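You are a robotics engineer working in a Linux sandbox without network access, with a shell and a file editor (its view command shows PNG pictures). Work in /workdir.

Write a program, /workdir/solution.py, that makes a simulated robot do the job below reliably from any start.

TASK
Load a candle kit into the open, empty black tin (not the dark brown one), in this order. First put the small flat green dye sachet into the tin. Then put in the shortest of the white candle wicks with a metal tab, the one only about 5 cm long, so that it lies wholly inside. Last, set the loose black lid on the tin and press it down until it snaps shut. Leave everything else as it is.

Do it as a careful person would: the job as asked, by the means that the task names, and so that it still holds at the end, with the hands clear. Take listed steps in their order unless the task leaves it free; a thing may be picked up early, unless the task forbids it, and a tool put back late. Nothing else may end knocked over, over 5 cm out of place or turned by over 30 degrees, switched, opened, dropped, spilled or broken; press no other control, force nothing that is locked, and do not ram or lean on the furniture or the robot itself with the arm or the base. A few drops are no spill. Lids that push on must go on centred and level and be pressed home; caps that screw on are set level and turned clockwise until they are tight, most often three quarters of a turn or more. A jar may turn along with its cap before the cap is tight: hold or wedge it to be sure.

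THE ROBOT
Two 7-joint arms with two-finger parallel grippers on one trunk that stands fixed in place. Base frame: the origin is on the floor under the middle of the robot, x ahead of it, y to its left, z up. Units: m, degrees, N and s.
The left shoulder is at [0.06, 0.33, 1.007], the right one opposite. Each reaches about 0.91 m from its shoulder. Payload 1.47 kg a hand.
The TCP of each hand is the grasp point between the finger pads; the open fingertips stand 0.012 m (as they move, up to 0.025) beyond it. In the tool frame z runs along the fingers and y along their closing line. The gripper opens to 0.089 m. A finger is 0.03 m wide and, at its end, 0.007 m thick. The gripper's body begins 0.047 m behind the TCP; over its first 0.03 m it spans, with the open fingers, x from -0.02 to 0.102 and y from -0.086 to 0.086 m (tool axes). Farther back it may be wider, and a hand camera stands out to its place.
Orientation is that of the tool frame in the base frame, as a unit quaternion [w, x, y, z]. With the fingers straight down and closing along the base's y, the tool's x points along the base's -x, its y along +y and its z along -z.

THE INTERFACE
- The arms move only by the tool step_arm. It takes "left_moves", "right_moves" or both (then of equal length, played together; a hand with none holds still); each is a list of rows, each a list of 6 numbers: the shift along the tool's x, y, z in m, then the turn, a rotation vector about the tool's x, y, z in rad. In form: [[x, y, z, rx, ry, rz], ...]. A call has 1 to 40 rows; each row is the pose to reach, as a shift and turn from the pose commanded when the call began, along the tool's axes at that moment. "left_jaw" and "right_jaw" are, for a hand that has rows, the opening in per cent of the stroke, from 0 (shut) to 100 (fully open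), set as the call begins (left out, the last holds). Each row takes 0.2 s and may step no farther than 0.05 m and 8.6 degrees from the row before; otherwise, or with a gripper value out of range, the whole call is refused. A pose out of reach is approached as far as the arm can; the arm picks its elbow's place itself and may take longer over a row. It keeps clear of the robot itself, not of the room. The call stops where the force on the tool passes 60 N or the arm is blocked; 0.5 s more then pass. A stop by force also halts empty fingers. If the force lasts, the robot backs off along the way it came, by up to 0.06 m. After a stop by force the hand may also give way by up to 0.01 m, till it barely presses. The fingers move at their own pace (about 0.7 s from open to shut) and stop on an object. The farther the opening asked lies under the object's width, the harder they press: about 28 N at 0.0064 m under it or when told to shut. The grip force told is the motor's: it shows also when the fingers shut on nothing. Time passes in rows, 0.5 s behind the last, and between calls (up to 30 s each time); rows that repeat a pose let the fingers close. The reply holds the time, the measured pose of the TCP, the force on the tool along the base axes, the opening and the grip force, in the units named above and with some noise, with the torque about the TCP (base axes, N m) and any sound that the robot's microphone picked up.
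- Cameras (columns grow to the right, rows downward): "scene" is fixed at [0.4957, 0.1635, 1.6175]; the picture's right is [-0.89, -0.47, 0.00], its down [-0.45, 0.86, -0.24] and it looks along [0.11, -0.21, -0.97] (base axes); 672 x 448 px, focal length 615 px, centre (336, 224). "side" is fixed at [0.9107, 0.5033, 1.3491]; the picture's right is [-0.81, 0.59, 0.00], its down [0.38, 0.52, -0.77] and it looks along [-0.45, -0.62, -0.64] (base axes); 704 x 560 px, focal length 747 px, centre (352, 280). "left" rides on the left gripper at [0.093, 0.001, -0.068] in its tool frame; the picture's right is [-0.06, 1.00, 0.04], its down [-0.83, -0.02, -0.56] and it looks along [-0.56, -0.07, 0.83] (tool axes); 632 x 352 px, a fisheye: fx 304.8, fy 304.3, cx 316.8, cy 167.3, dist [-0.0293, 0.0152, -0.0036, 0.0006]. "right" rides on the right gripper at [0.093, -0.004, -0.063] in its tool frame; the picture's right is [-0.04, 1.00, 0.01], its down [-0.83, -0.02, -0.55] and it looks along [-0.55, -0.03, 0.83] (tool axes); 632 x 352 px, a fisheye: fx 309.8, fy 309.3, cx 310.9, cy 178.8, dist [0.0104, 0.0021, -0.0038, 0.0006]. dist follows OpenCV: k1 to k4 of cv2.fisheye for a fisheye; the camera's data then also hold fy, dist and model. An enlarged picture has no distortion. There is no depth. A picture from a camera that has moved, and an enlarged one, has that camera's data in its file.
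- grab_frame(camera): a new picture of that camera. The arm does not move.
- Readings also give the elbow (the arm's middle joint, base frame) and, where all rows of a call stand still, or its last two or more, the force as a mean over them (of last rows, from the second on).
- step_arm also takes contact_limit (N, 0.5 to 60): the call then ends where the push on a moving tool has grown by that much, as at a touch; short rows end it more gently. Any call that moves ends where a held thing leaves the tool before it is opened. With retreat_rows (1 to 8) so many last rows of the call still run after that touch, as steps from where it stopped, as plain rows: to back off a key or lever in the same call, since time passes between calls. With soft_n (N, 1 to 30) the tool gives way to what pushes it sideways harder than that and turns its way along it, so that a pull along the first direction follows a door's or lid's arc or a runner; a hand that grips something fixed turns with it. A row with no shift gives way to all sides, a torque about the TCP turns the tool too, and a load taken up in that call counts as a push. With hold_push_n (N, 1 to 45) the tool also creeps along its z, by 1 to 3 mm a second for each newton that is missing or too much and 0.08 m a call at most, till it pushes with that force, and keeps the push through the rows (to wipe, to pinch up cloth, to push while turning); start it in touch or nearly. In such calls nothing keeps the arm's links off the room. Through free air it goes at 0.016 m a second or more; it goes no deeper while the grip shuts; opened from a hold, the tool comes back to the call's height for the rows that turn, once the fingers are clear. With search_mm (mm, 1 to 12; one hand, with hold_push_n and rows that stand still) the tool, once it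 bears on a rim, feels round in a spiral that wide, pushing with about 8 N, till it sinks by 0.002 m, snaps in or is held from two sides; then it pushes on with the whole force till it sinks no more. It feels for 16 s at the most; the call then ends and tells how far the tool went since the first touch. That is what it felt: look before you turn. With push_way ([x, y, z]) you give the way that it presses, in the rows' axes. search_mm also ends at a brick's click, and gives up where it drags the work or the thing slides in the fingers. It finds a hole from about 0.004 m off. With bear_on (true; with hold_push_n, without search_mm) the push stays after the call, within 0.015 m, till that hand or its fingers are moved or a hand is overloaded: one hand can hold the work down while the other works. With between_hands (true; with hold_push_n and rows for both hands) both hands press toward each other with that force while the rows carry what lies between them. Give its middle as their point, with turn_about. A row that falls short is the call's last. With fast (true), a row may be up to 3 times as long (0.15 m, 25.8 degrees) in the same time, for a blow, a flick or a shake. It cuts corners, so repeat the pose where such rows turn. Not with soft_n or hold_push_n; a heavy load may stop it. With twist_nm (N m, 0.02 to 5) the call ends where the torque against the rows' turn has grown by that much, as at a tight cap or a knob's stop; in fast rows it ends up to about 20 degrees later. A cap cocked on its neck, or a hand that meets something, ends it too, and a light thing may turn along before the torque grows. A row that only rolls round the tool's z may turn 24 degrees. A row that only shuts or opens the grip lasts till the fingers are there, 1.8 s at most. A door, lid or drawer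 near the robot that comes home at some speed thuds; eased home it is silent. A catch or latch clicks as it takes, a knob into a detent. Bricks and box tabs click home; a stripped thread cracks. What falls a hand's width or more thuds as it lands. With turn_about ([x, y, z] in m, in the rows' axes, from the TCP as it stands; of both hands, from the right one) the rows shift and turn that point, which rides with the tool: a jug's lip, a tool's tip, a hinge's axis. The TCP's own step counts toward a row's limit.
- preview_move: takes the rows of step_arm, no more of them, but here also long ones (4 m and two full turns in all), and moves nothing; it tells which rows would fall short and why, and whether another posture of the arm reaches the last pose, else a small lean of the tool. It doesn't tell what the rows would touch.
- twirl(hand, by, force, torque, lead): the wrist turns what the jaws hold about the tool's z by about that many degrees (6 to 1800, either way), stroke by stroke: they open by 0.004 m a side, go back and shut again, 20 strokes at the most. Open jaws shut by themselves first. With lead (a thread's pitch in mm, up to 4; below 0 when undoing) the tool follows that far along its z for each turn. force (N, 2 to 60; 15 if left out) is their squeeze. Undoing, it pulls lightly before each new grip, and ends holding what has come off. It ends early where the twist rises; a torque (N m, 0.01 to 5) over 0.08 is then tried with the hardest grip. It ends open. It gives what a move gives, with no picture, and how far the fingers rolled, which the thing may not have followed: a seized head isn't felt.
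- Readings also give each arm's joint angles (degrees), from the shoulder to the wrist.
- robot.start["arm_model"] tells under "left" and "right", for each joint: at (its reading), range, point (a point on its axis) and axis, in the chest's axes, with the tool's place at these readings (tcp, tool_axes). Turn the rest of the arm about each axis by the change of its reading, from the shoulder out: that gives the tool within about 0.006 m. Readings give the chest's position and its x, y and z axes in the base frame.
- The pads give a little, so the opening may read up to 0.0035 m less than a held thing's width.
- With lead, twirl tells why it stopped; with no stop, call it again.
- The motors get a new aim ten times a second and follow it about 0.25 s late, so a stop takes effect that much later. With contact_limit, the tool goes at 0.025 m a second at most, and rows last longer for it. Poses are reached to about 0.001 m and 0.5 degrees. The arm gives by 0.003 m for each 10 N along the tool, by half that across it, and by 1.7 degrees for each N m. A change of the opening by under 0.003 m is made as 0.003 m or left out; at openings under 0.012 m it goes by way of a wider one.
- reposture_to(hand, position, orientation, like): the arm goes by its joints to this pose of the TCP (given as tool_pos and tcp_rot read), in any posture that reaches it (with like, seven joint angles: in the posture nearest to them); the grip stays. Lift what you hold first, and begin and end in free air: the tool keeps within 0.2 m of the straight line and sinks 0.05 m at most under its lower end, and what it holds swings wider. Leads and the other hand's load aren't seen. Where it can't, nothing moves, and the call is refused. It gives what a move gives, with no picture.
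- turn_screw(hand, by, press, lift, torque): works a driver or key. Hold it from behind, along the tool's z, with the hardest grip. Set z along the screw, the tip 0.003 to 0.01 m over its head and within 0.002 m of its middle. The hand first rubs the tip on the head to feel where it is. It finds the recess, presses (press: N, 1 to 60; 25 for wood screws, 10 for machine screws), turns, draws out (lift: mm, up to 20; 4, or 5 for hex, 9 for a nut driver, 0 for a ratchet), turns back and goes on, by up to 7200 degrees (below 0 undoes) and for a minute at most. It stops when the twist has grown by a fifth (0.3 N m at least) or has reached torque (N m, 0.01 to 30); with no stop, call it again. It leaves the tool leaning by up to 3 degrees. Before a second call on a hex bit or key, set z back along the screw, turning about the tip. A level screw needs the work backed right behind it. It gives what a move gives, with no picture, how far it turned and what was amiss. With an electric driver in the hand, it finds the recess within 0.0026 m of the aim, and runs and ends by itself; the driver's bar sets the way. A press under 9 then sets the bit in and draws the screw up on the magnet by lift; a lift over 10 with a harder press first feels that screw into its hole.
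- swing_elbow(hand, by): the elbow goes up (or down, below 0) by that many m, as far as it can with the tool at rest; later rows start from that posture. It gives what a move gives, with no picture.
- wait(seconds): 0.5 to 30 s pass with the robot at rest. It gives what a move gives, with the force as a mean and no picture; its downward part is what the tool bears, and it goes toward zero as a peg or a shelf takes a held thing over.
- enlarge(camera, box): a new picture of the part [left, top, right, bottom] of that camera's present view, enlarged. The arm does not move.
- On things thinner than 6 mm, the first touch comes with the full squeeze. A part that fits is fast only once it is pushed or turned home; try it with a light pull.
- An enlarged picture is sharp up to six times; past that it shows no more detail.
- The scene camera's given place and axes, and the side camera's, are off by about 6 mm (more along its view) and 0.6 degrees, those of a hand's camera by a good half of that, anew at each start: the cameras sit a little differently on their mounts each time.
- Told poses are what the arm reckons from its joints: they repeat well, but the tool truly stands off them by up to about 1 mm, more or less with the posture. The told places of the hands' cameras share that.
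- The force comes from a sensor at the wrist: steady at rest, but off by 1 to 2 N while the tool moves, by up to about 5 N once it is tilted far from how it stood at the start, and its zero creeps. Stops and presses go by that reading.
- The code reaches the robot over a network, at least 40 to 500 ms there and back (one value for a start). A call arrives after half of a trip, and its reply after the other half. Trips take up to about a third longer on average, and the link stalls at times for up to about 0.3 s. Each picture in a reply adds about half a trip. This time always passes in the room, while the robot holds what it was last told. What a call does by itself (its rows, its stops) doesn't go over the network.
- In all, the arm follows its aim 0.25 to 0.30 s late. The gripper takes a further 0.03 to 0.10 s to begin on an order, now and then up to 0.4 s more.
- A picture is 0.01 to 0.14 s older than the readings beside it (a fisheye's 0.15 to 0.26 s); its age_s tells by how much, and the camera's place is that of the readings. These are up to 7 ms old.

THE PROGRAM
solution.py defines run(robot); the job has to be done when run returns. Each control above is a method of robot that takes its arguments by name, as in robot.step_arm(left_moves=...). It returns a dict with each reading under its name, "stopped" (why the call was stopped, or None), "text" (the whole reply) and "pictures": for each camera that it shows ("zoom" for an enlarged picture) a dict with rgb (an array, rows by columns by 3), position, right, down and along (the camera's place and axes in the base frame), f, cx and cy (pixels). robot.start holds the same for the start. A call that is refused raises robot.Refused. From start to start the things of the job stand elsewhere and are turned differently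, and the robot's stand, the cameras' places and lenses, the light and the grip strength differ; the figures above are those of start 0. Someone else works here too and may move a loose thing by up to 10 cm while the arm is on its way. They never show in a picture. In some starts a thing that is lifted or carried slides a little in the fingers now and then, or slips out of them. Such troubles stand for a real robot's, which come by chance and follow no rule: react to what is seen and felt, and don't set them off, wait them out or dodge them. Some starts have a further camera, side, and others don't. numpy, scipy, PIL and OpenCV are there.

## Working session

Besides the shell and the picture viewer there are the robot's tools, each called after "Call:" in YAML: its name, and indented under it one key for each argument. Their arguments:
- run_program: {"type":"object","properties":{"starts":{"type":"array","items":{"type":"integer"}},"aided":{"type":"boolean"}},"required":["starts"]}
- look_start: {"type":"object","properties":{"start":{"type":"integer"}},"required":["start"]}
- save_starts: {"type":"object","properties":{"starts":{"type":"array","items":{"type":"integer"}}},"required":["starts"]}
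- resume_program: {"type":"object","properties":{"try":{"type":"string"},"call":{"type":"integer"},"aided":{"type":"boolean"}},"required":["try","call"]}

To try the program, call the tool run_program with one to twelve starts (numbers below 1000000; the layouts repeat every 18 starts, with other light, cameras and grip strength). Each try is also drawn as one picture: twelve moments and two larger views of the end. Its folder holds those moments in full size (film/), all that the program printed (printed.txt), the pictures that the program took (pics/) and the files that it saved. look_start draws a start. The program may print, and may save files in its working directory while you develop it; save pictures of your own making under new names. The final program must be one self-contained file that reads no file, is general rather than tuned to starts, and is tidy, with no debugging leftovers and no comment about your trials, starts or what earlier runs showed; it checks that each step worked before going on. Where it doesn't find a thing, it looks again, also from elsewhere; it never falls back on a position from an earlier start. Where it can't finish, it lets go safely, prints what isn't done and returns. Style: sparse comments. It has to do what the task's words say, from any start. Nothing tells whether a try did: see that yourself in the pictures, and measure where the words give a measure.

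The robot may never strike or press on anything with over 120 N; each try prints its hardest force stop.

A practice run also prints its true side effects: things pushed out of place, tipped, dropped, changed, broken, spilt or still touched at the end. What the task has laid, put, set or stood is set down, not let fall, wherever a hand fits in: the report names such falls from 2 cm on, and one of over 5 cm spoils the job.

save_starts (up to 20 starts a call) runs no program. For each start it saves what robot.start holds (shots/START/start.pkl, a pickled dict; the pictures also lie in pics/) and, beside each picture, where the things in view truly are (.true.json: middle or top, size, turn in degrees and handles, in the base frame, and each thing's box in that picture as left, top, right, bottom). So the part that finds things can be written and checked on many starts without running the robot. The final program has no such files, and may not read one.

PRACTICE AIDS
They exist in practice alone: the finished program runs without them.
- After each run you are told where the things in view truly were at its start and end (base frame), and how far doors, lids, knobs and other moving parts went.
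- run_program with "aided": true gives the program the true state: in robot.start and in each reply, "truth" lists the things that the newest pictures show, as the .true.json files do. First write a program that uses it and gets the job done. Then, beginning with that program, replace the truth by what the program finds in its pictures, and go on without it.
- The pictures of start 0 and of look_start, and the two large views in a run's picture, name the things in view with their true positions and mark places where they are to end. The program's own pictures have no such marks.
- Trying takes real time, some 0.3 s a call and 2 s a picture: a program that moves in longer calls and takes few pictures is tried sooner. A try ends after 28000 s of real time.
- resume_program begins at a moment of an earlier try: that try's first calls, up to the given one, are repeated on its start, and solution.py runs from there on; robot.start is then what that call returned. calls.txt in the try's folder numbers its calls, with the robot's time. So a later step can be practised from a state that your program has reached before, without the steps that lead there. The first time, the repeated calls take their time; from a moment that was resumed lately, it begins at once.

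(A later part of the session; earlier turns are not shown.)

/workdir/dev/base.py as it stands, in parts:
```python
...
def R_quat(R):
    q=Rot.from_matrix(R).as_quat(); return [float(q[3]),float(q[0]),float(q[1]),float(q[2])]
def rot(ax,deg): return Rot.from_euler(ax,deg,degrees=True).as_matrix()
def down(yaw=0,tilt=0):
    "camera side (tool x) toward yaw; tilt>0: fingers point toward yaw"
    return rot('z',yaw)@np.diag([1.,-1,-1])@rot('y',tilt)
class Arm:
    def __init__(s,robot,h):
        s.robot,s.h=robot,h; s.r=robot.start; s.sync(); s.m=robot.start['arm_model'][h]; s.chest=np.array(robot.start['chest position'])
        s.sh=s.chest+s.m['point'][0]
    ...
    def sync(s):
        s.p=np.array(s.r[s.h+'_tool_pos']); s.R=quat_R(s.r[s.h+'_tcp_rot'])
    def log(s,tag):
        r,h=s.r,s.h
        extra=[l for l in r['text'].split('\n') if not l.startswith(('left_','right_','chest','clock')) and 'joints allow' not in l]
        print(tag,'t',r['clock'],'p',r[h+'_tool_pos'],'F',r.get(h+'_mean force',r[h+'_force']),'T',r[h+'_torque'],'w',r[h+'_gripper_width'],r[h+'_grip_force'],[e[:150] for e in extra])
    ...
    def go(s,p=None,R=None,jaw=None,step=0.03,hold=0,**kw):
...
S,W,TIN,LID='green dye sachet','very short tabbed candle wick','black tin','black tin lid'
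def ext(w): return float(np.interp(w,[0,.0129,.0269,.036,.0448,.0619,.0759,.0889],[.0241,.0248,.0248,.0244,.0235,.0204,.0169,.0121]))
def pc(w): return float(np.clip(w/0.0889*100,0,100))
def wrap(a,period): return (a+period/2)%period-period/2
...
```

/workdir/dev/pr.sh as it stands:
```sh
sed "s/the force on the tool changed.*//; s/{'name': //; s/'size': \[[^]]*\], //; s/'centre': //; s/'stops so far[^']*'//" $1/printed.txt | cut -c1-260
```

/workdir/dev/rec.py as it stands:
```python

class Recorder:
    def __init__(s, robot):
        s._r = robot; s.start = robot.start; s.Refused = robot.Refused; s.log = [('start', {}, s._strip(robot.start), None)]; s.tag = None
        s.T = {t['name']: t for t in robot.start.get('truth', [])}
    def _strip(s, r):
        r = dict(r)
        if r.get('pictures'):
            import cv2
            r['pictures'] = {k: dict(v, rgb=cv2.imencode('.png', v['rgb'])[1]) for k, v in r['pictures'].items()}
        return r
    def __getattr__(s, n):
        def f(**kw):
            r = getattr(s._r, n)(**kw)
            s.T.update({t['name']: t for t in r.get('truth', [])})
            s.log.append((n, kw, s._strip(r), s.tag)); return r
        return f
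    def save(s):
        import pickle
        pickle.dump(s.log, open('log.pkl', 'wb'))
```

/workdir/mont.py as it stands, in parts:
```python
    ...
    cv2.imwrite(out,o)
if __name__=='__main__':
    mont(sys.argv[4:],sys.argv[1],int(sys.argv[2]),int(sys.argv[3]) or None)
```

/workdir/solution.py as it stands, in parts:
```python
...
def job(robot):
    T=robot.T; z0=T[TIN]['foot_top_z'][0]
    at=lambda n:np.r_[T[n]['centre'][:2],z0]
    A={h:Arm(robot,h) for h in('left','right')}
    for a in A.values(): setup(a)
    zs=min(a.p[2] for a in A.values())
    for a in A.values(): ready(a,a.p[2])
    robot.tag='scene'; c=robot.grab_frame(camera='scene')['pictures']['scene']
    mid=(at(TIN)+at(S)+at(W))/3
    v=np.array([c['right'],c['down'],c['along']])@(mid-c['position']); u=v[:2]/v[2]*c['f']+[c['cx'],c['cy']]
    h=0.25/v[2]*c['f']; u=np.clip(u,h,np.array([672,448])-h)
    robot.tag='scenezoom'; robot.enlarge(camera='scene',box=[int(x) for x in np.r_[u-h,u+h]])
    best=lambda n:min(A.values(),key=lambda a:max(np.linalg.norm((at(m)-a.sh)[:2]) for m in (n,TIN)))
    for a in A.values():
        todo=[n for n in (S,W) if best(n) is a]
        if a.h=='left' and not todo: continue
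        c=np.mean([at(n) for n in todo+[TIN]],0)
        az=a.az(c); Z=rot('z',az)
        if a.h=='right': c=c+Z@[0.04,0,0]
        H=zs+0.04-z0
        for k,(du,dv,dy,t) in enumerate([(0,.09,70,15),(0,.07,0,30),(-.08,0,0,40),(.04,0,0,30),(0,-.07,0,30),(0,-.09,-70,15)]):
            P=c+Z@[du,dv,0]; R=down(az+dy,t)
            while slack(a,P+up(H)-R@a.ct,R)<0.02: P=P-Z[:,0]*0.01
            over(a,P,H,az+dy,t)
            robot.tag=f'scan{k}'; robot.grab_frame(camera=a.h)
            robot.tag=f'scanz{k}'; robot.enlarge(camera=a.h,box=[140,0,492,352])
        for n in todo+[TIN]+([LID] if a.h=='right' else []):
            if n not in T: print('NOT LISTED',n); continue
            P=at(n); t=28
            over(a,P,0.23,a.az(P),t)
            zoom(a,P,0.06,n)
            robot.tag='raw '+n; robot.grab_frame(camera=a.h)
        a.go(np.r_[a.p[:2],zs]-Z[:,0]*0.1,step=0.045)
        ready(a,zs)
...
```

View /workdir/pics/m1.png

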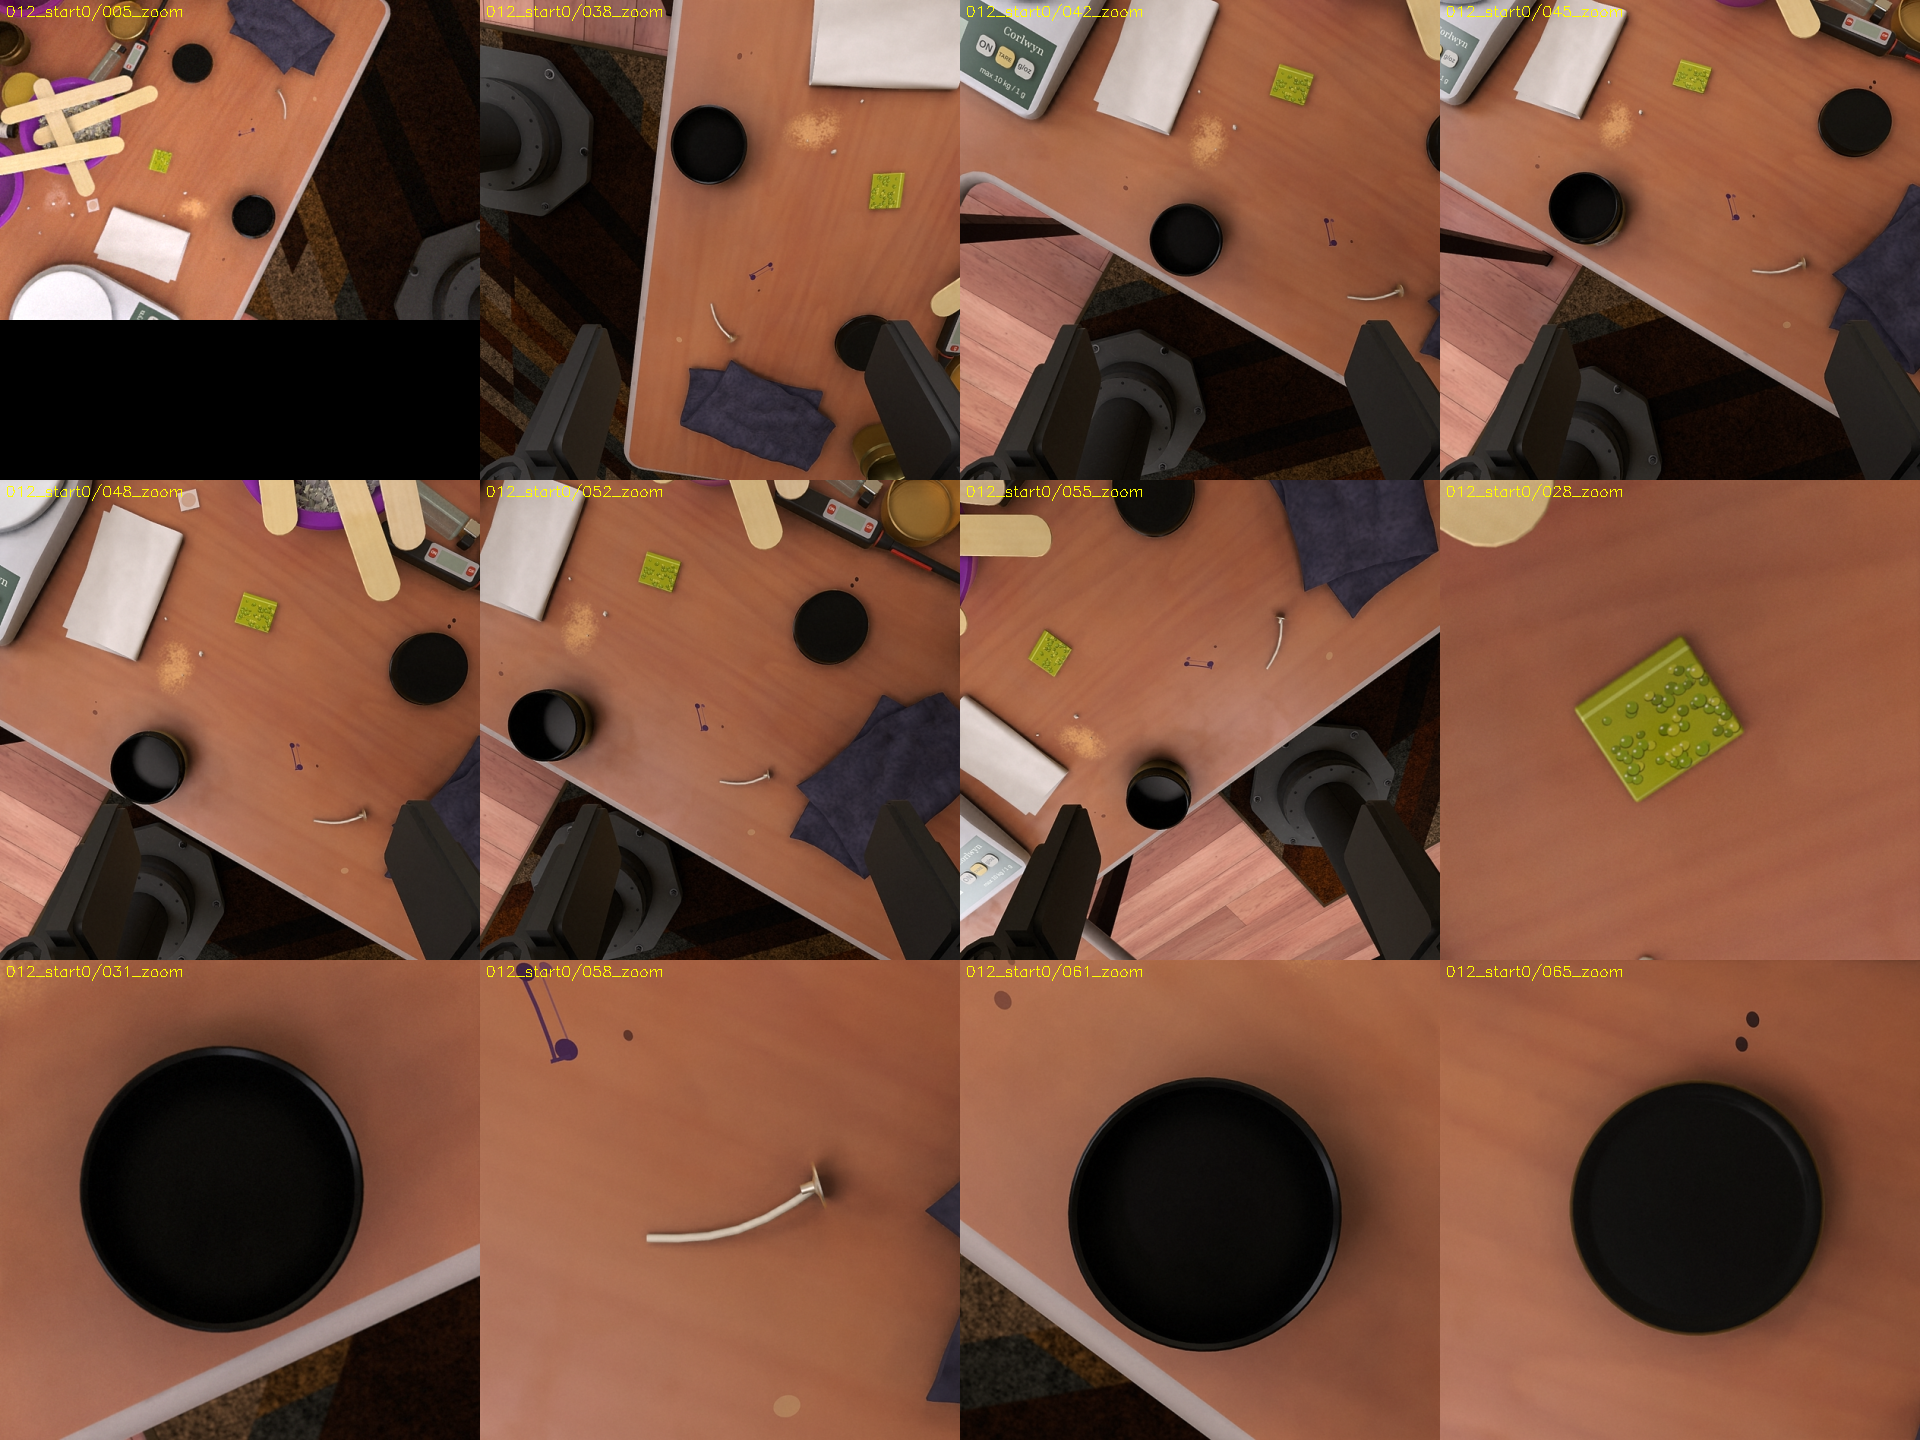

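```bash
cd /workdir; cat > dev/collect.py <<'E'

up=lambda d:np.array([0,0,d])
def slack(a,p,R):
    d=p-0.247*R[:,2]-a.sh; al=d@R[:,2]
    return 0.649-np.hypot(al,np.linalg.norm(d-al*R[:,2])-0.076)
def setup(a):
    c=a.robot.start['pictures'][a.h]; a.c=c
    a.ct=a.R.T@(np.array(c['position'])-a.p); a.cR=np.array([c['right'],c['down'],c['along']])@a.R
def ready(a,z):
    sg=np.sign(a.sh[1]); p=np.array([0.38,0.40*sg,z]); R=down(a.az(p))
    a.r=a.robot.reposture_to(hand=a.h,position=p.tolist(),orientation=R_quat(R),like=[-12,-30,0,135,0,74,0]); a.p,a.R=p,R; a.log('READY')
def zoom(a,P,rad,tag):
    v=a.cR@(a.R.T@(P-a.p)-a.ct); n=np.linalg.norm(v); th=np.arccos(v[2]/n)
    u=v[:2]/np.linalg.norm(v[:2])*th*a.c['f']+[a.c['cx'],a.c['cy']]
    h=min(176,np.arctan(rad/n)*a.c['f']); u=np.clip(u,h,np.array([632,352])-h)
    a.robot.tag=tag
    return a.robot.enlarge(camera=a.h,box=[int(x) for x in np.r_[u-h,u+h].round()])
def over(a,P,h,yaw,tilt,**kw):
    R=down(yaw,tilt); p=P+up(h)-R@a.ct
    a.go(p,R,step=0.045,hold=4,**kw)
def job(robot):
    T=robot.T; z0,zt=T[TIN]['foot_top_z']; ht=zt-z0
    at=lambda n:np.r_[T[n]['centre'][:2],z0]
    A={h:Arm(robot,h) for h in('left','right')}
    for a in A.values(): setup(a); a.scanned=False
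    zs=min(a.p[2] for a in A.values())
    for a in A.values(): ready(a,a.p[2])
    robot.tag='scene'; c=robot.grab_frame(camera='scene')['pictures']['scene']
    mid=(at(TIN)+at(S)+at(W))/3
    v=np.array([c['right'],c['down'],c['along']])@(mid-c['position']); u=v[:2]/v[2]*c['f']+[c['cx'],c['cy']]
    h=0.25/v[2]*c['f']; u=np.clip(u,h,np.array([672,448])-h)
    robot.tag='scenezoom'; robot.enlarge(camera='scene',box=[int(x) for x in np.r_[u-h,u+h]])
    best=lambda n:min(A.values(),key=lambda a:max(np.linalg.norm((at(m)-a.sh)[:2]) for m in (n,TIN))-(0.05 if a.h=='right' else 0))
    cur=[None]
    def use(a):
        if cur[0] not in (None,a):
            b=cur[0]; b.go(np.r_[b.p[:2],zs-0.05]-rot('z',b.az(b.p))[:,0]*0.08,step=0.045); ready(b,zs)
        cur[0]=a
        if a is None or a.scanned: return a
        a.scanned=True
        c=np.mean([at(n) for n in [n for n in (S,W) if best(n) is a]+[TIN]],0)
        az=a.az(c); Z=rot('z',az)
        c=c+Z@[0.07 if a.h=='right' else 0.03,0,0]
        H=zs+0.06-z0
        for k,(du,dv,dy,t) in enumerate([(0,.09,70,15),(0,.07,0,34),(-.08,0,0,42),(.05,0,0,34),(0,-.07,0,34),(0,-.09,-70,15)]):
            P=c+Z@[du,dv,0]; R=down(az+dy,t)
            while slack(a,P+up(H)-R@a.ct,R)<0.02: P=P-Z[:,0]*0.01
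            over(a,P,H,az+dy,t)
            robot.tag=f'scan{k}'; robot.grab_frame(camera=a.h)
            robot.tag=f'scanz{k}'; robot.enlarge(camera=a.h,box=[140,0,492,352])
        return a
    def look(a,n,tag='',jaw=100):
        for k in range(3):
            P=at(n); over(a,P,0.23,a.az(P),28,jaw=jaw); zoom(a,P,0.06,'look '+n+tag)
            if np.linalg.norm(P-at(n))<0.005: break
            print('MOVED',n,P,at(n))
    def touch(a,g):
        a.go(g-up(0.006),step=0.001,contact_limit=2); return a.p[2]
    inside=lambda n:np.linalg.norm(at(n)-at(TIN))<0.02
    held=lambda n:T[n]['centre'][2]>z0+0.03
    for tries in range(3):
        a=use(best(S)); look(a,TIN); look(a,S)
        w=T[S]['size'][0]; c=at(S); yaw=a.az(c)+wrap(T[S]['yaw']+90-a.az(c),180)
        R=down(yaw,25); K=np.array([-0.012,0,ext(w)]); g=c-R@K; print('slack',slack(a,g,R))
        a.go(g-R[:,2]*0.11,R,jaw=pc(w+0.009))
        a.go(g+up(0.008),hold=2); zc=touch(a,g)
        a.go([g[0],g[1],zc-0.002],hold=1); a.go(jaw=pc(0.4*w),hold=4)
        a.go(g+up(ht+0.010),step=0.008,hold=2); zoom(a,a.p+R@K,0.04,'held '+S); print('   ',T[S])
        if not held(S): a.go(a.p-R[:,2]*0.06); continue
        g=at(TIN)-R@K
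        if slack(a,g,R)<0.01: R=down(a.az(g),25); g=at(TIN)-R@K
        a.go(g+up(ht+0.010)-rot('z',yaw)[:,0]*0.03,R,step=0.02,hold=3); zoom(a,at(TIN)+up(ht),0.07,'near '+S); print('   ',T[S])
        g=at(TIN)-R@K
        a.go(g+up(ht+0.010),hold=2); zoom(a,at(TIN)+up(ht),0.06,'above '+S)
        a.go(g+up(ht-0.001),step=0.002,contact_limit=3); a.go(jaw=pc(w+0.002),hold=4); a.go(a.p+up(0.02)); a.go(a.p-R[:,2]*0.06)
        look(a,TIN,' with sachet'); print('   ',T[S])
        if inside(S): break
    for tries in range(3):
        b=cur[0]; a=use(best(W))
        if a is not b: look(a,TIN)
        look(a,W); c=at(W); yaw=a.az(c)+wrap(T[W]['yaw']-a.az(c),180)
        R=down(yaw); K=np.array([0,0,ext(0.01)]); g=c-R@K; print('slack',slack(a,g,R))
        a.go(g-R[:,2]*0.11,R,jaw=pc(0.024))
        a.go(g+up(0.012),hold=2); zoom(a,c,0.04,'pre '+W); zc=touch(a,g)
        a.go([g[0],g[1],zc+0.0005],hold=1); a.go(jaw=0,hold=4)
        a.go(g+up(ht+0.012),step=0.008,hold=2); zoom(a,a.p+R@K,0.04,'held '+W); print('   ',T[W])
        if not held(W): a.go(a.p-R[:,2]*0.06); continue
        R=down(a.az(at(TIN)),14); u=rot('z',a.az(at(TIN)))[:,0]; g=at(TIN)-R@K; print('slack',slack(a,g,R))
        a.go(g+up(ht+0.014)-u*0.03,R,step=0.02,hold=3); zoom(a,at(TIN)+up(ht),0.07,'near '+W); print('   ',T[W])
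        K=R.T@(T[W]['centre']-a.p); print('K',K); K[2]=ext(0.01); K[1]=0; g=at(TIN)-R@K
        if not held(W): a.go(a.p-R[:,2]*0.06); continue
        a.go(g+up(ht+0.012)+u*0.004,hold=2); zoom(a,at(TIN)+up(ht),0.06,'above '+W)
        a.go(g+up(ht)+u*0.004,step=0.002,contact_limit=3)
        a.go(g+up(ht-0.003)-u*0.001,step=0.002,contact_limit=3)
        a.go(g+up(ht-0.014)-u*0.001,step=0.002,contact_limit=3)
        a.go(g+up(0.006),step=0.002,contact_limit=3); print('   ',T[W],T[TIN])
        a.go(a.p+up(0.002)); a.go(jaw=pc(0.013),hold=4); a.go(a.p+up(0.04),step=0.005); a.go(a.p-R[:,2]*0.06)
        look(a,TIN,' with wick'); print('   ',T[W],T[TIN])
        if inside(W): break
    a=use(A['right'])
    for tries in range(3):
        look(a,LID); c=at(LID); D=T[LID]['size'][1]
        R=down(a.az(c),28); K=np.array([-0.008,0,ext(D)]); g=c-R@K; g[2]=z0+0.0015-(R@[-0.015,0,ext(D)])[2]; print('slack',slack(a,g,R))
        a.go(g-R[:,2]*0.1,R,jaw=pc(D+0.014)); a.go(g+up(0.016)); a.go(g,step=0.003,contact_limit=3); a.go(g,hold=2); zoom(a,c,0.055,'pre '+LID)
        a.go(jaw=pc(D-0.007),hold=5); zoom(a,c,0.055,'shut '+LID)
        a.go(g+up(ht+0.008)-rot('z',a.az(c))[:,0]*0.02,step=0.008,hold=2); zoom(a,np.array(T[LID]['centre']),0.055,'held '+LID); print('   ',T[LID])
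        if not held(LID): a.go(a.p-R[:,2]*0.06); continue
        K=R.T@(T[LID]['centre']-a.p); zl=T[LID]['centre'][2]-z0
        R=down(a.az(at(TIN)),28); u=rot('z',a.az(at(TIN)))[:,0]
        d=at(TIN)-at(LID); d/=np.linalg.norm(d)
        a.go(at(TIN)+up(zl)-R@K-d*0.08,R,step=0.02,hold=3); zoom(a,at(TIN)+up(ht),0.06,'beside '+LID); robot.tag='beside raw'; robot.grab_frame(camera=a.h)
        a.go(at(TIN)+up(zl)-R@K-u*0.078,R,step=0.02,hold=3); zoom(a,at(TIN)+up(ht),0.05,'near '+LID); zoom(a,np.array(T[LID]['centre']),0.055,'held2 '+LID); print('   ',T[LID])
        if not held(LID): a.go(a.p-R[:,2]*0.06); continue
        a.go(a.p+at(TIN)-at(LID),step=0.02,hold=3); zoom(a,np.array(T[LID]['centre']),0.055,'above '+LID); print('   ',T[LID],T[TIN])
        a.go(a.p-up(0.025),step=0.001,contact_limit=5); print('   ',T[LID],T[TIN])
        a.go(jaw=pc(D+0.014),hold=4); a.go(a.p+up(0.02)); a.go(a.p-R[:,2]*0.06); look(a,TIN,' with lid')
        for t in range(0,30,2):
            R=down(a.az(at(TIN)),t); g=at(TIN)+up(ht)-R@[-0.015 if t else 0,0,ext(0)]
            if slack(a,g,R)>0.02: break
        a.go(g-R[:,2]*0.07,R,jaw=0); a.go(g+up(0.015),hold=2); a.go(g,step=0.001,contact_limit=3)
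        for F in (10,20,30,45):
            r=a.go(hold=10,hold_push_n=F,push_way=(R.T@[0,0,-1]).tolist())
            if 'snap' in r['text']: break
        print('   ',T[LID],T[TIN])
        a.go(g+up(0.02),R,step=0.005); a.go(a.p-R[:,2]*0.06); look(a,TIN,' shut'); print('   ',T[LID],T[TIN])
        break
    use(None)
def run(robot):
    r=Recorder(robot)
    try: job(r)
    finally: r.save(); print(' '*3000)
E
cat dev/base.py dev/rec.py dev/collect.py > solution.py
```

```text
(no output)
```

Call:
run_program:
  starts: [37,38]
  aided: true

```text
start 37: the program ran to its end; ended at 182 s after 126 calls; force stops 0; side effects: none; picture: runs/013_start37/film.png
truly, at the start (base frame, m): green dye sachet middle [0.685, -0.086, 0.706], turned 53.0 degrees; black tin middle [0.618, 0.0, 0.722], turned 108.0 degrees; very short tabbed candle wick middle [0.644, 0.109, 0.708], turned -51.0 degrees; scale unit key middle [0.639, 0.28, 0.726], slid to -0.0 (shut 0.0, open 0.001); scale tare key middle [0.635, 0.299, 0.726], slid to -0.0 (shut 0.0, open 0.001); scale power key middle [0.631, 0.317, 0.726], slid to -0.0 (shut 0.0, open 0.001); white paper serviette middle [0.717, 0.2, 0.707], its own corners [[0.648, 0.221, 0.705], [0.655, 0.228, 0.706], [0.774, 0.245, 0.706], [0.765, 0.249, 0.706]], 53% lying open; dark blue rag middle [0.714, -0.198, 0.712], its own corners [[0.622, -0.151, 0.707], [0.665, -0.13, 0.708], [0.806, -0.191, 0.707], [0.777, -0.15, 0.707]], 55% lying open; white kitchen scale middle [0.701, 0.348, 0.722], turned -78.0 degrees
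truly, at the end (base frame, m): green dye sachet middle [0.617, 0.0, 0.71], turned 53.0 degrees; black tin middle [0.618, 0.0, 0.722], turned 108.0 degrees; very short tabbed candle wick middle [0.617, -0.003, 0.713], turned -31.0 degrees; scale power key middle [0.631, 0.317, 0.726], slid to -0.0 (shut 0.0, open 0.001); scale tare key middle [0.635, 0.299, 0.726], slid to -0.0 (shut 0.0, open 0.001); scale unit key middle [0.639, 0.28, 0.726], slid to -0.0 (shut 0.0, open 0.001)
truly, parts that move: scale unit key slides from 0 (shut) to 1 (open) mm: -0 at the start, -0 to -0 on the way, -0 at the end; scale tare key slides from 0 (shut) to 1 (open) mm: -0 at the start, -0 to -0 on the way, -0 at the end; scale power key slides from 0 (shut) to 1 (open) mm: -0 at the start, -0 to -0 on the way, -0 at the end; thermometer power key slides from 0 (shut) to 1 (open) mm: -0 at the start, -0 to -0 on the way, -0 at the end; thermometer unit key slides from 0 (shut) to 1 (open) mm: -0 at the start, -0 to -0 on the way, -0 at the end; lighter button slides from 0 (shut) to 4 (open) mm: -0 at the start, -0 to -0 on the way, -0 at the end

start 38: the program ran to its end; ended at 150 s after 103 calls; force stops 0; side effects: none; picture: runs/013_start38/film.png
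truly, at the start (base frame, m): green dye sachet middle [0.684, -0.02, 0.768], turned 29.0 degrees; black tin middle [0.665, -0.13, 0.785], turned 48.0 degrees; very short tabbed candle wick middle [0.622, 0.077, 0.77], turned 2.0 degrees; dark blue rag middle [0.734, -0.289, 0.774], its own corners [[0.64, -0.231, 0.769], [0.687, -0.212, 0.771], [0.833, -0.29, 0.769], [0.806, -0.243, 0.769]], 55% lying open
truly, at the end (base frame, m): green dye sachet middle [0.658, -0.131, 0.772], turned 29.0 degrees; black tin middle [0.66, -0.131, 0.785], turned 48.0 degrees; very short tabbed candle wick middle [0.663, -0.133, 0.775], turned 10.0 degrees; scale power key middle [0.718, 0.315, 0.79], slid to -0.0 (shut 0.0, open 0.001); scale tare key middle [0.718, 0.294, 0.79], slid to -0.0 (shut 0.0, open 0.001)
truly, parts that move: scale power key slides from 0 (shut) to 1 (open) mm: -0 at the start, -0 to -0 on the way, -0 at the end; scale tare key slides from 0 (shut) to 1 (open) mm: -0 at the start, -0 to -0 on the way, -0 at the end; scale unit key slides from 0 (shut) to 1 (open) mm: -0 at the start, -0 to -0 on the way, -0 at the end; thermometer unit key slides from 0 (shut) to 1 (open) mm: -0 at the start, -0 to -0 on the way, -0 at the end; thermometer power key slides from 0 (shut) to 1 (open) mm: -0 at the start, -0 to -0 on the way, -0 at the end; lighter button slides from 0 (shut) to 4 (open) mm: -0 at the start, -0 to -0 on the way, -0 at the end
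```

```bash
cd /workdir; sh dev/pr.sh runs/013_start38 | tail -n +22 | sed 's/ T \[[^]]*\]//' | cut -c1-215
```

```text
GO [ 0.6653 -0.1305  0.8302] None {'contact_limit': 3} t 50.5 p [0.6645, -0.1306, 0.8293] F [-0.2, -0.2, 0.4] w 0.0137 0.0 []
GO [ 0.6645 -0.1306  0.8293] 41.61979752530934 {} t 52.4 p [0.6646, -0.1305, 0.8294] F [-0.22, -0.07, 0.17] w 0.0369 0.1 []
GO [ 0.6645 -0.1306  0.8493] None {} t 53.3 p [0.6647, -0.1311, 0.8492] F [-0.1, 0.3, 0.1] w 0.0369 0.1 []
GO [ 0.6522 -0.1084  0.9037] None {} t 54.4 p [0.6526, -0.1092, 0.9047] F [0.4, -0.2, -0.3] w 0.0369 0.1 []
GO [ 0.6156 -0.1473  0.895 ] 100 {} t 57.8 p [0.6162, -0.1485, 0.896] F [-0.38, -0.4, 0.6] w 0.0885 0.1 []
    'green dye sachet', [0.664, -0.13, 0.772], 'yaw': 29.0, 'tilt': 0, 'foot_top_z': [0.771, 0.773]}
GO [0.5802 0.0456 0.895 ] 100 {} t 60.4 p [0.5798, 0.0451, 0.8964] F [-0.31, 0.07, 0.51] w 0.0885 0.1 []
slack 0.030369111336935317
GO [0.622  0.077  0.9016] 26.996625421822273 {} t 62.4 p [0.6221, 0.0763, 0.9033] F [-0.2, -0.4, 0.0] w 0.0243 0.1 []
GO [0.622  0.077  0.8036] None {} t 64.2 p [0.622, 0.0768, 0.8051] F [-0.18, 0.15, -0.03] w 0.0243 0.0 []
GO [0.622  0.077  0.7856] None {'contact_limit': 2} t 68.2 p [0.622, 0.0768, 0.7916] F [-0.3, -0.2, 0.5] w 0.0243 0.1 ["stopped in row 16 (right hand): 
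GO [0.622  0.077  0.7921] None {} t 69.2 p [0.622, 0.0769, 0.7917] F [0.1, 0.0, 0.3] w 0.0243 0.1 []
GO [0.622  0.077  0.7921] 0 {} t 71.3 p [0.622, 0.077, 0.7926] F [-0.25, -0.17, 0.24] w 0.0057 26.8 []
GO [0.622  0.077  0.8406] None {} t 73.7 p [0.6225, 0.0767, 0.8409] F [-0.35, -0.22, 0.21] w 0.0057 26.8 []
    'very short tabbed candle wick', [0.623, 0.073, 0.819], 'yaw': 2.0, 'tilt': 6, 'foot_top_z': [0.81, 0.828]}
slack 0.15132472167712196
GO [ 0.6309 -0.1413  0.8419] None {} t 77.3 p [0.6309, -0.1418, 0.8409] F [0.14, -0.26, 0.16] w 0.0057 26.9 []
    'very short tabbed candle wick', [0.637, -0.143, 0.82], 'yaw': 18.0, 'tilt': 8, 'foot_top_z': [0.81, 0.83]}
K [-0.00016193  0.0035531   0.02254103]
GO [ 0.6633 -0.1306  0.8399] None {} t 78.9 p [0.6632, -0.1309, 0.8393] F [-0.07, 0.05, 0.1] w 0.0057 26.2 []
GO [ 0.6633 -0.1306  0.8279] None {'contact_limit': 3} t 81.1 p [0.663, -0.1309, 0.827] F [-0.4, -0.3, 0.6] w 0.0057 26.0 []
GO [ 0.6585 -0.1321  0.8249] None {'contact_limit': 3} t 82.3 p [0.6593, -0.1316, 0.8253] F [-0.4, -0.4, 0.0] w 0.0057 26.9 []
GO [ 0.6585 -0.1321  0.8139] None {'contact_limit': 3} t 84.2 p [0.6575, -0.133, 0.8134] F [-0.1, -0.1, 0.3] w 0.0057 25.9 []
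GO [ 0.6595 -0.1318  0.7969] None {'contact_limit': 3} t 86.6 p [0.6592, -0.132, 0.8015] F [0.0, 0.0, 0.9] w 0.0057 26.2 ["stopped in row 9 (right hand): 
    'very short tabbed candle wick', [0.666, -0.134, 0.78], 'yaw': 18.0, 'tilt': 8, 'foot_top_z': [0.771, 0.79]} {'name': 'black tin', 'centre': [0.663, -0.131, 0.785], 'size': [0.067, 0.067, 0.037], 'yaw': 47.0, 't
GO [ 0.6592 -0.132   0.8035] None {} t 87.4 p [0.6593, -0.132, 0.8035] F [-0.3, -0.6, 0.4] w 0.0057 26.5 []
GO [ 0.6592 -0.132   0.8035] 14.623172103487061 {} t 89.2 p [0.6594, -0.132, 0.8035] F [-0.28, -0.43, 0.36] w 0.0129 0.2 []
GO [ 0.6592 -0.132   0.8435] None {} t 91.6 p [0.6595, -0.1318, 0.8438] F [-0.2, -0.2, 0.2] w 0.0129 0.0 []
GO [ 0.6454 -0.1366  0.9017] None {} t 92.8 p [0.6454, -0.1364, 0.901] F [0.3, 0.0, 0.6] w 0.0129 0.1 []
GO [ 0.6136 -0.1483  0.895 ] 100 {} t 94.7 p [0.6138, -0.1478, 0.8948] F [-0.6, -0.47, 0.48] w 0.0885 0.2 []
    'very short tabbed candle wick', [0.667, -0.133, 0.775], 'yaw': 10.0, 'tilt': 18, 'foot_top_z': [0.766, 0.785]} {'name': 'black tin', 'centre': [0.663, -0.131, 0.785], 'size': [0.067, 0.067, 0.037], 'yaw': 47.0,
GO [ 0.7691 -0.1779  0.895 ] 100 {} t 97.1 p [0.7697, -0.1767, 0.8945] F [-0.12, -0.4, 0.36] w 0.0885 0.1 []
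slack 0.05545744523899432
GO [ 0.7725 -0.1763  0.8803] 93.36332958380203 {} t 98.6 p [0.7727, -0.175, 0.8804] F [-0.4, -0.2, 0.4] w 0.0836 0.1 []
GO [ 0.8184 -0.1664  0.808 ] None {} t 100.0 p [0.8184, -0.1648, 0.8075] F [-0.3, -0.2, 0.4] w 0.0836 0.1 []
GO [ 0.8184 -0.1664  0.792 ] None {'contact_limit': 3} t 101.8 p [0.8186, -0.1655, 0.7913] F [0.3, -0.5, 0.5] w 0.0836 0.0 []
GO [ 0.8184 -0.1664  0.792 ] None {} t 103.0 p [0.8184, -0.1663, 0.7926] F [-0.19, -0.35, 0.09] w 0.0836 0.1 []
GO [ 0.8184 -0.1664  0.792 ] 69.74128233970754 {} t 105.2 p [0.8184, -0.1664, 0.7926] F [-0.09, -0.25, 0.2] w 0.0688 16.2 []
GO [ 0.7988 -0.1706  0.837 ] None {} t 107.8 p [0.7986, -0.1701, 0.837] F [-0.43, -0.43, 0.38] w 0.0688 16.2 []
    'black tin lid', [0.8, -0.17, 0.817], 'yaw': -65.0, 'tilt': 0, 'foot_top_z': [0.811, 0.823]}
GO [ 0.7388 -0.1536  0.837 ] None {} t 110.0 p [0.7393, -0.1531, 0.8372] F [-0.63, -0.24, 0.41] w 0.0688 17.1 []
GO [ 0.5878 -0.1561  0.837 ] None {} t 113.2 p [0.5875, -0.1561, 0.8373] F [-0.54, -0.39, 0.58] w 0.0688 17.3 []
    'black tin lid', [0.589, -0.156, 0.817], 'yaw': -60.0, 'tilt': 1, 'foot_top_z': [0.811, 0.824]}
GO [ 0.6618 -0.1311  0.837 ] None {} t 115.5 p [0.6622, -0.1306, 0.8372] F [-0.2, -0.45, 0.49] w 0.0688 16.2 []
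    'black tin lid', [0.664, -0.131, 0.817], 'yaw': -60.0, 'tilt': 1, 'foot_top_z': [0.811, 0.824]} {'name': 'black tin', 'centre': [0.663, -0.131, 0.785], 'size': [0.067, 0.067, 0.037], 'yaw': 47.0, 'tilt': 0, 'foo
GO [ 0.6618 -0.1311  0.812 ] None {'contact_limit': 5} t 120.8 p [0.6622, -0.1307, 0.8212] F [-0.6, -0.4, 1.4] w 0.0688 16.8 ["stopped in row 22 (right hand): 
    'black tin lid', [0.664, -0.13, 0.801], 'yaw': -60.0, 'tilt': 0, 'foot_top_z': [0.795, 0.808]} {'name': 'black tin', 'centre': [0.664, -0.13, 0.785], 'size': [0.067, 0.067, 0.037], 'yaw': 48.0, 'tilt': 0, 'foot_
GO [ 0.6622 -0.1307  0.8212] 93.36332958380203 {} t 122.6 p [0.6622, -0.1308, 0.821] F [-0.38, -0.42, 0.56] w 0.0828 0.2 []
GO [ 0.6622 -0.1307  0.8412] None {} t 123.5 p [0.6613, -0.1311, 0.8394] F [-0.2, -0.4, 0.3] w 0.0828 0.0 []
GO [ 0.6355 -0.1395  0.8942] None {} t 125.5 p [0.636, -0.1403, 0.8935] F [-0.2, -0.1, 0.4] w 0.0828 0.1 []
GO [ 0.6146 -0.1473  0.895 ] 100 {} t 127.9 p [0.6148, -0.1477, 0.8941] F [-0.37, -0.29, 0.2] w 0.0889 0.0 []
GO [ 0.664  -0.13    0.8981] 0 {} t 129.6 p [0.6636, -0.1307, 0.8974] F [-0.1, -0.5, 0.0] w 0.0 19.3 []
GO [ 0.664  -0.13    0.8431] None {} t 131.0 p [0.6637, -0.1308, 0.8422] F [0.15, 0.01, 0.15] w 0.0 19.0 []
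GO [ 0.664  -0.13    0.8281] None {'contact_limit': 3} t 134.7 p [0.664, -0.1304, 0.8316] F [-0.3, -0.1, 0.9] w 0.0 22.1 ["stopped in row 15 (right hand): 
GO [ 0.664  -0.1304  0.8316] None {'hold_push_n': 10, 'push_way': [0.0, 0.0, 0.9999999999999999]} t 137.5 p [0.6658, -0.1295, 0.8314] F [-0.97, -0.7, 8.75] w 0.0 22.1 []
GO [ 0.6658 -0.1295  0.8314] None {'hold_push_n': 20, 'push_way': [0.0, 0.0, 0.9999999999999999]} t 140.4 p [0.6679, -0.1291, 0.8296] F [-2.6, -0.85, 18.4] w 0.0 21.8 ['heard: snap']
    'black tin lid', [0.668, -0.128, 0.8], 'yaw': -59.0, 'tilt': 0, 'foot_top_z': [0.793, 0.806]} {'name': 'black tin', 'centre': [0.668, -0.128, 0.785], 'size': [0.067, 0.067, 0.037], 'yaw': 48.0, 'tilt': 0, 'foot_
GO [ 0.664  -0.13    0.8481] None {} t 141.8 p [0.6597, -0.1317, 0.8319] F [0.0, 0.0, 0.2] w 0.0 18.9 []
GO [ 0.664  -0.13    0.9081] None {} t 143.0 p [0.6608, -0.1304, 0.8931] F [-0.3, -0.1, 0.4] w 0.0 19.5 []
GO [ 0.6106 -0.1483  0.895 ] 100 {} t 145.2 p [0.607, -0.1493, 0.8808] F [-0.43, -0.46, 0.48] w 0.0885 0.2 []
    'black tin lid', [0.66, -0.131, 0.8], 'yaw': -60.0, 'tilt': 0, 'foot_top_z': [0.794, 0.806]} {'name': 'black tin', 'centre': [0.66, -0.131, 0.785], 'size': [0.067, 0.067, 0.037], 'yaw': 48.0, 'tilt': 0, 'foot_to
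GO [ 0.5347 -0.1734  1.0152] None {} t 147.6 p [0.5325, -0.1736, 1.001] F [-0.3, -0.1, 0.4] w 0.0885 0.1 []
READY t 149.5 p [0.3799, -0.3998, 1.0652] F [0.0, 0.3, 0.1] w 0.0889 0.1 []
                                                                                                                                                                                                                       
```

```bash
cd /workdir; cat > dev/logs.py <<'E'
import pickle,glob,cv2,numpy as np,sys
def load(run):
    L=pickle.load(open(f'/workdir/runs/{run}/log.pkl','rb')); T={}
    out=[]
    for n,kw,r,tag in L:
        T=dict(T); T.update({t['name']:t for t in r.get('truth',[])})
        for v in (r.get('pictures') or {}).values(): v['rgb']=cv2.imdecode(v['rgb'],1)
        out.append(dict(call=n,kw=kw,r=r,tag=(tag or '').replace('very short tabbed candle ','').replace('green dye ','').replace('black tin lid','lid').replace('black ',''),T=T,pic=next(iter(r['pictures'].values())) if r.get('pictures') else None))
    return out
def sheet(ims,out,cols,w,labels=None):
    ims=[cv2.resize(m if m.ndim==3 else np.dstack([m]*3),(w,int(m.shape[0]*w/m.shape[1])),interpolation=cv2.INTER_AREA) for m in ims]
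    H=max(m.shape[0] for m in ims); rows=(len(ims)+cols-1)//cols
    o=np.zeros((rows*H,cols*w,3),np.uint8)
    for i,m in enumerate(ims):
        m=np.ascontiguousarray(m[...,::-1].astype(np.uint8))
        if labels: cv2.putText(m,str(labels[i]),(3,14),0,0.45,(0,0,0),3); cv2.putText(m,str(labels[i]),(3,14),0,0.45,(0,255,255),1)
        o[i//cols*H:i//cols*H+m.shape[0],i%cols*w:i%cols*w+w]=m
    cv2.imwrite('/workdir/pics/'+out,o)
if __name__=='__main__':
    L=[e for e in load(sys.argv[1])[1:] if e['pic'] and not e['tag'].startswith('sc')]
    sheet([e['pic']['rgb'] for e in L],'m1.png',6,320,[e['tag'] for e in L])
E
python dev/logs.py 013_start38
```

```text
(no output)
```

View /workdir/pics/m1.png

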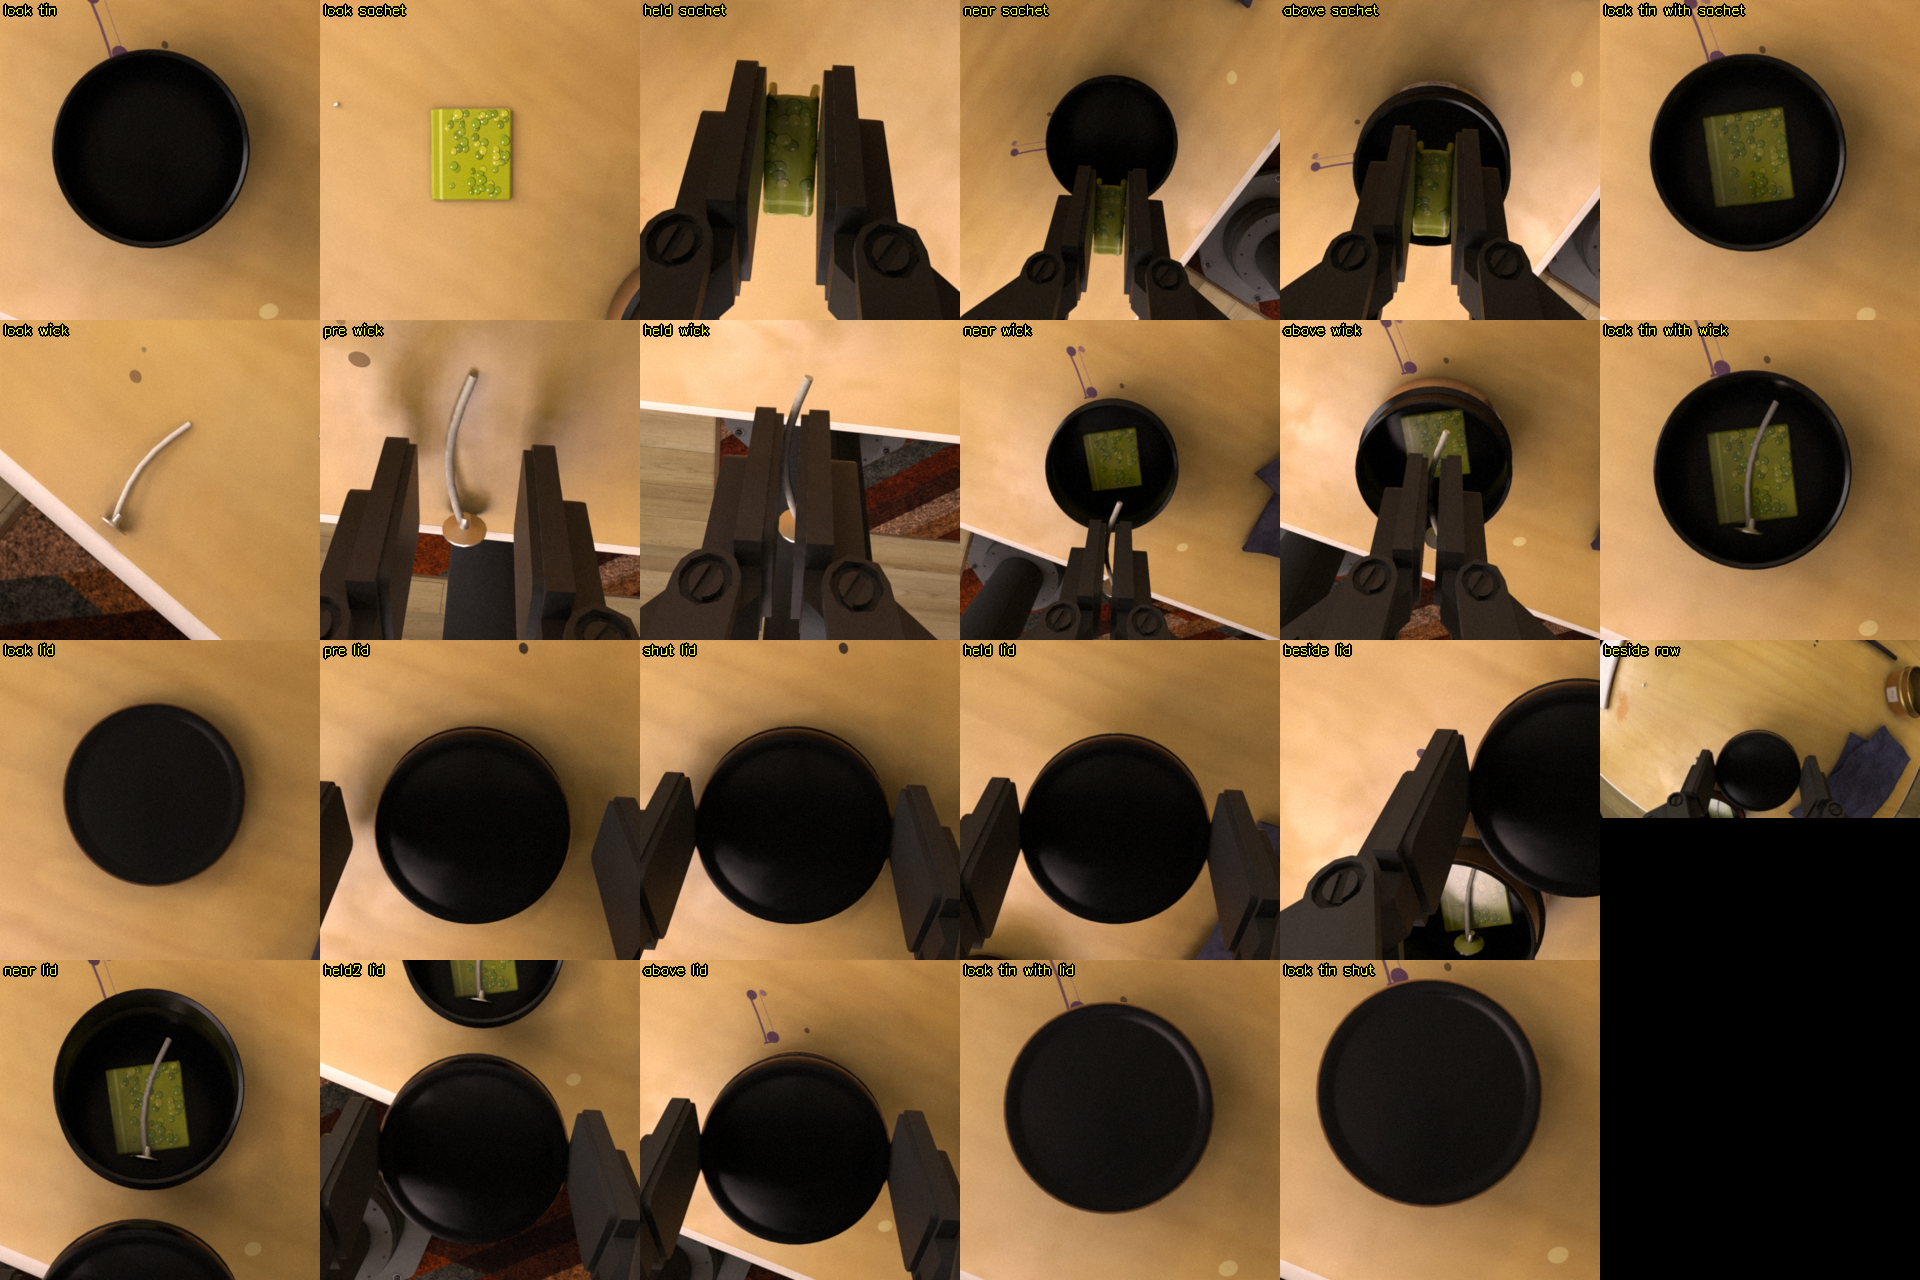

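```bash
cd /workdir; python - <<'E'
s=open('dev/collect.py').read()
s=s.replace("a.go(g+up(0.02),R,step=0.005); a.go(a.p-R[:,2]*0.06); look(a,TIN,' shut')","a.go(g+up(0.05),R,step=0.005,hold=3); a.sync(); a.go(a.p-R[:,2]*0.04); look(a,TIN,' shut')")
s=s.replace("        d=at(TIN)-at(LID); d/=np.linalg.norm(d)\n","").replace("        a.go(at(TIN)+up(zl)-R@K-d*0.08,R,step=0.02,hold=3); zoom(a,at(TIN)+up(ht),0.06,'beside '+LID); robot.tag='beside raw'; robot.grab_frame(camera=a.h)\n","")
open('dev/collect.py','w').write(s)
E
cat dev/base.py dev/rec.py dev/collect.py > solution.py
```

```text
(no output)
```

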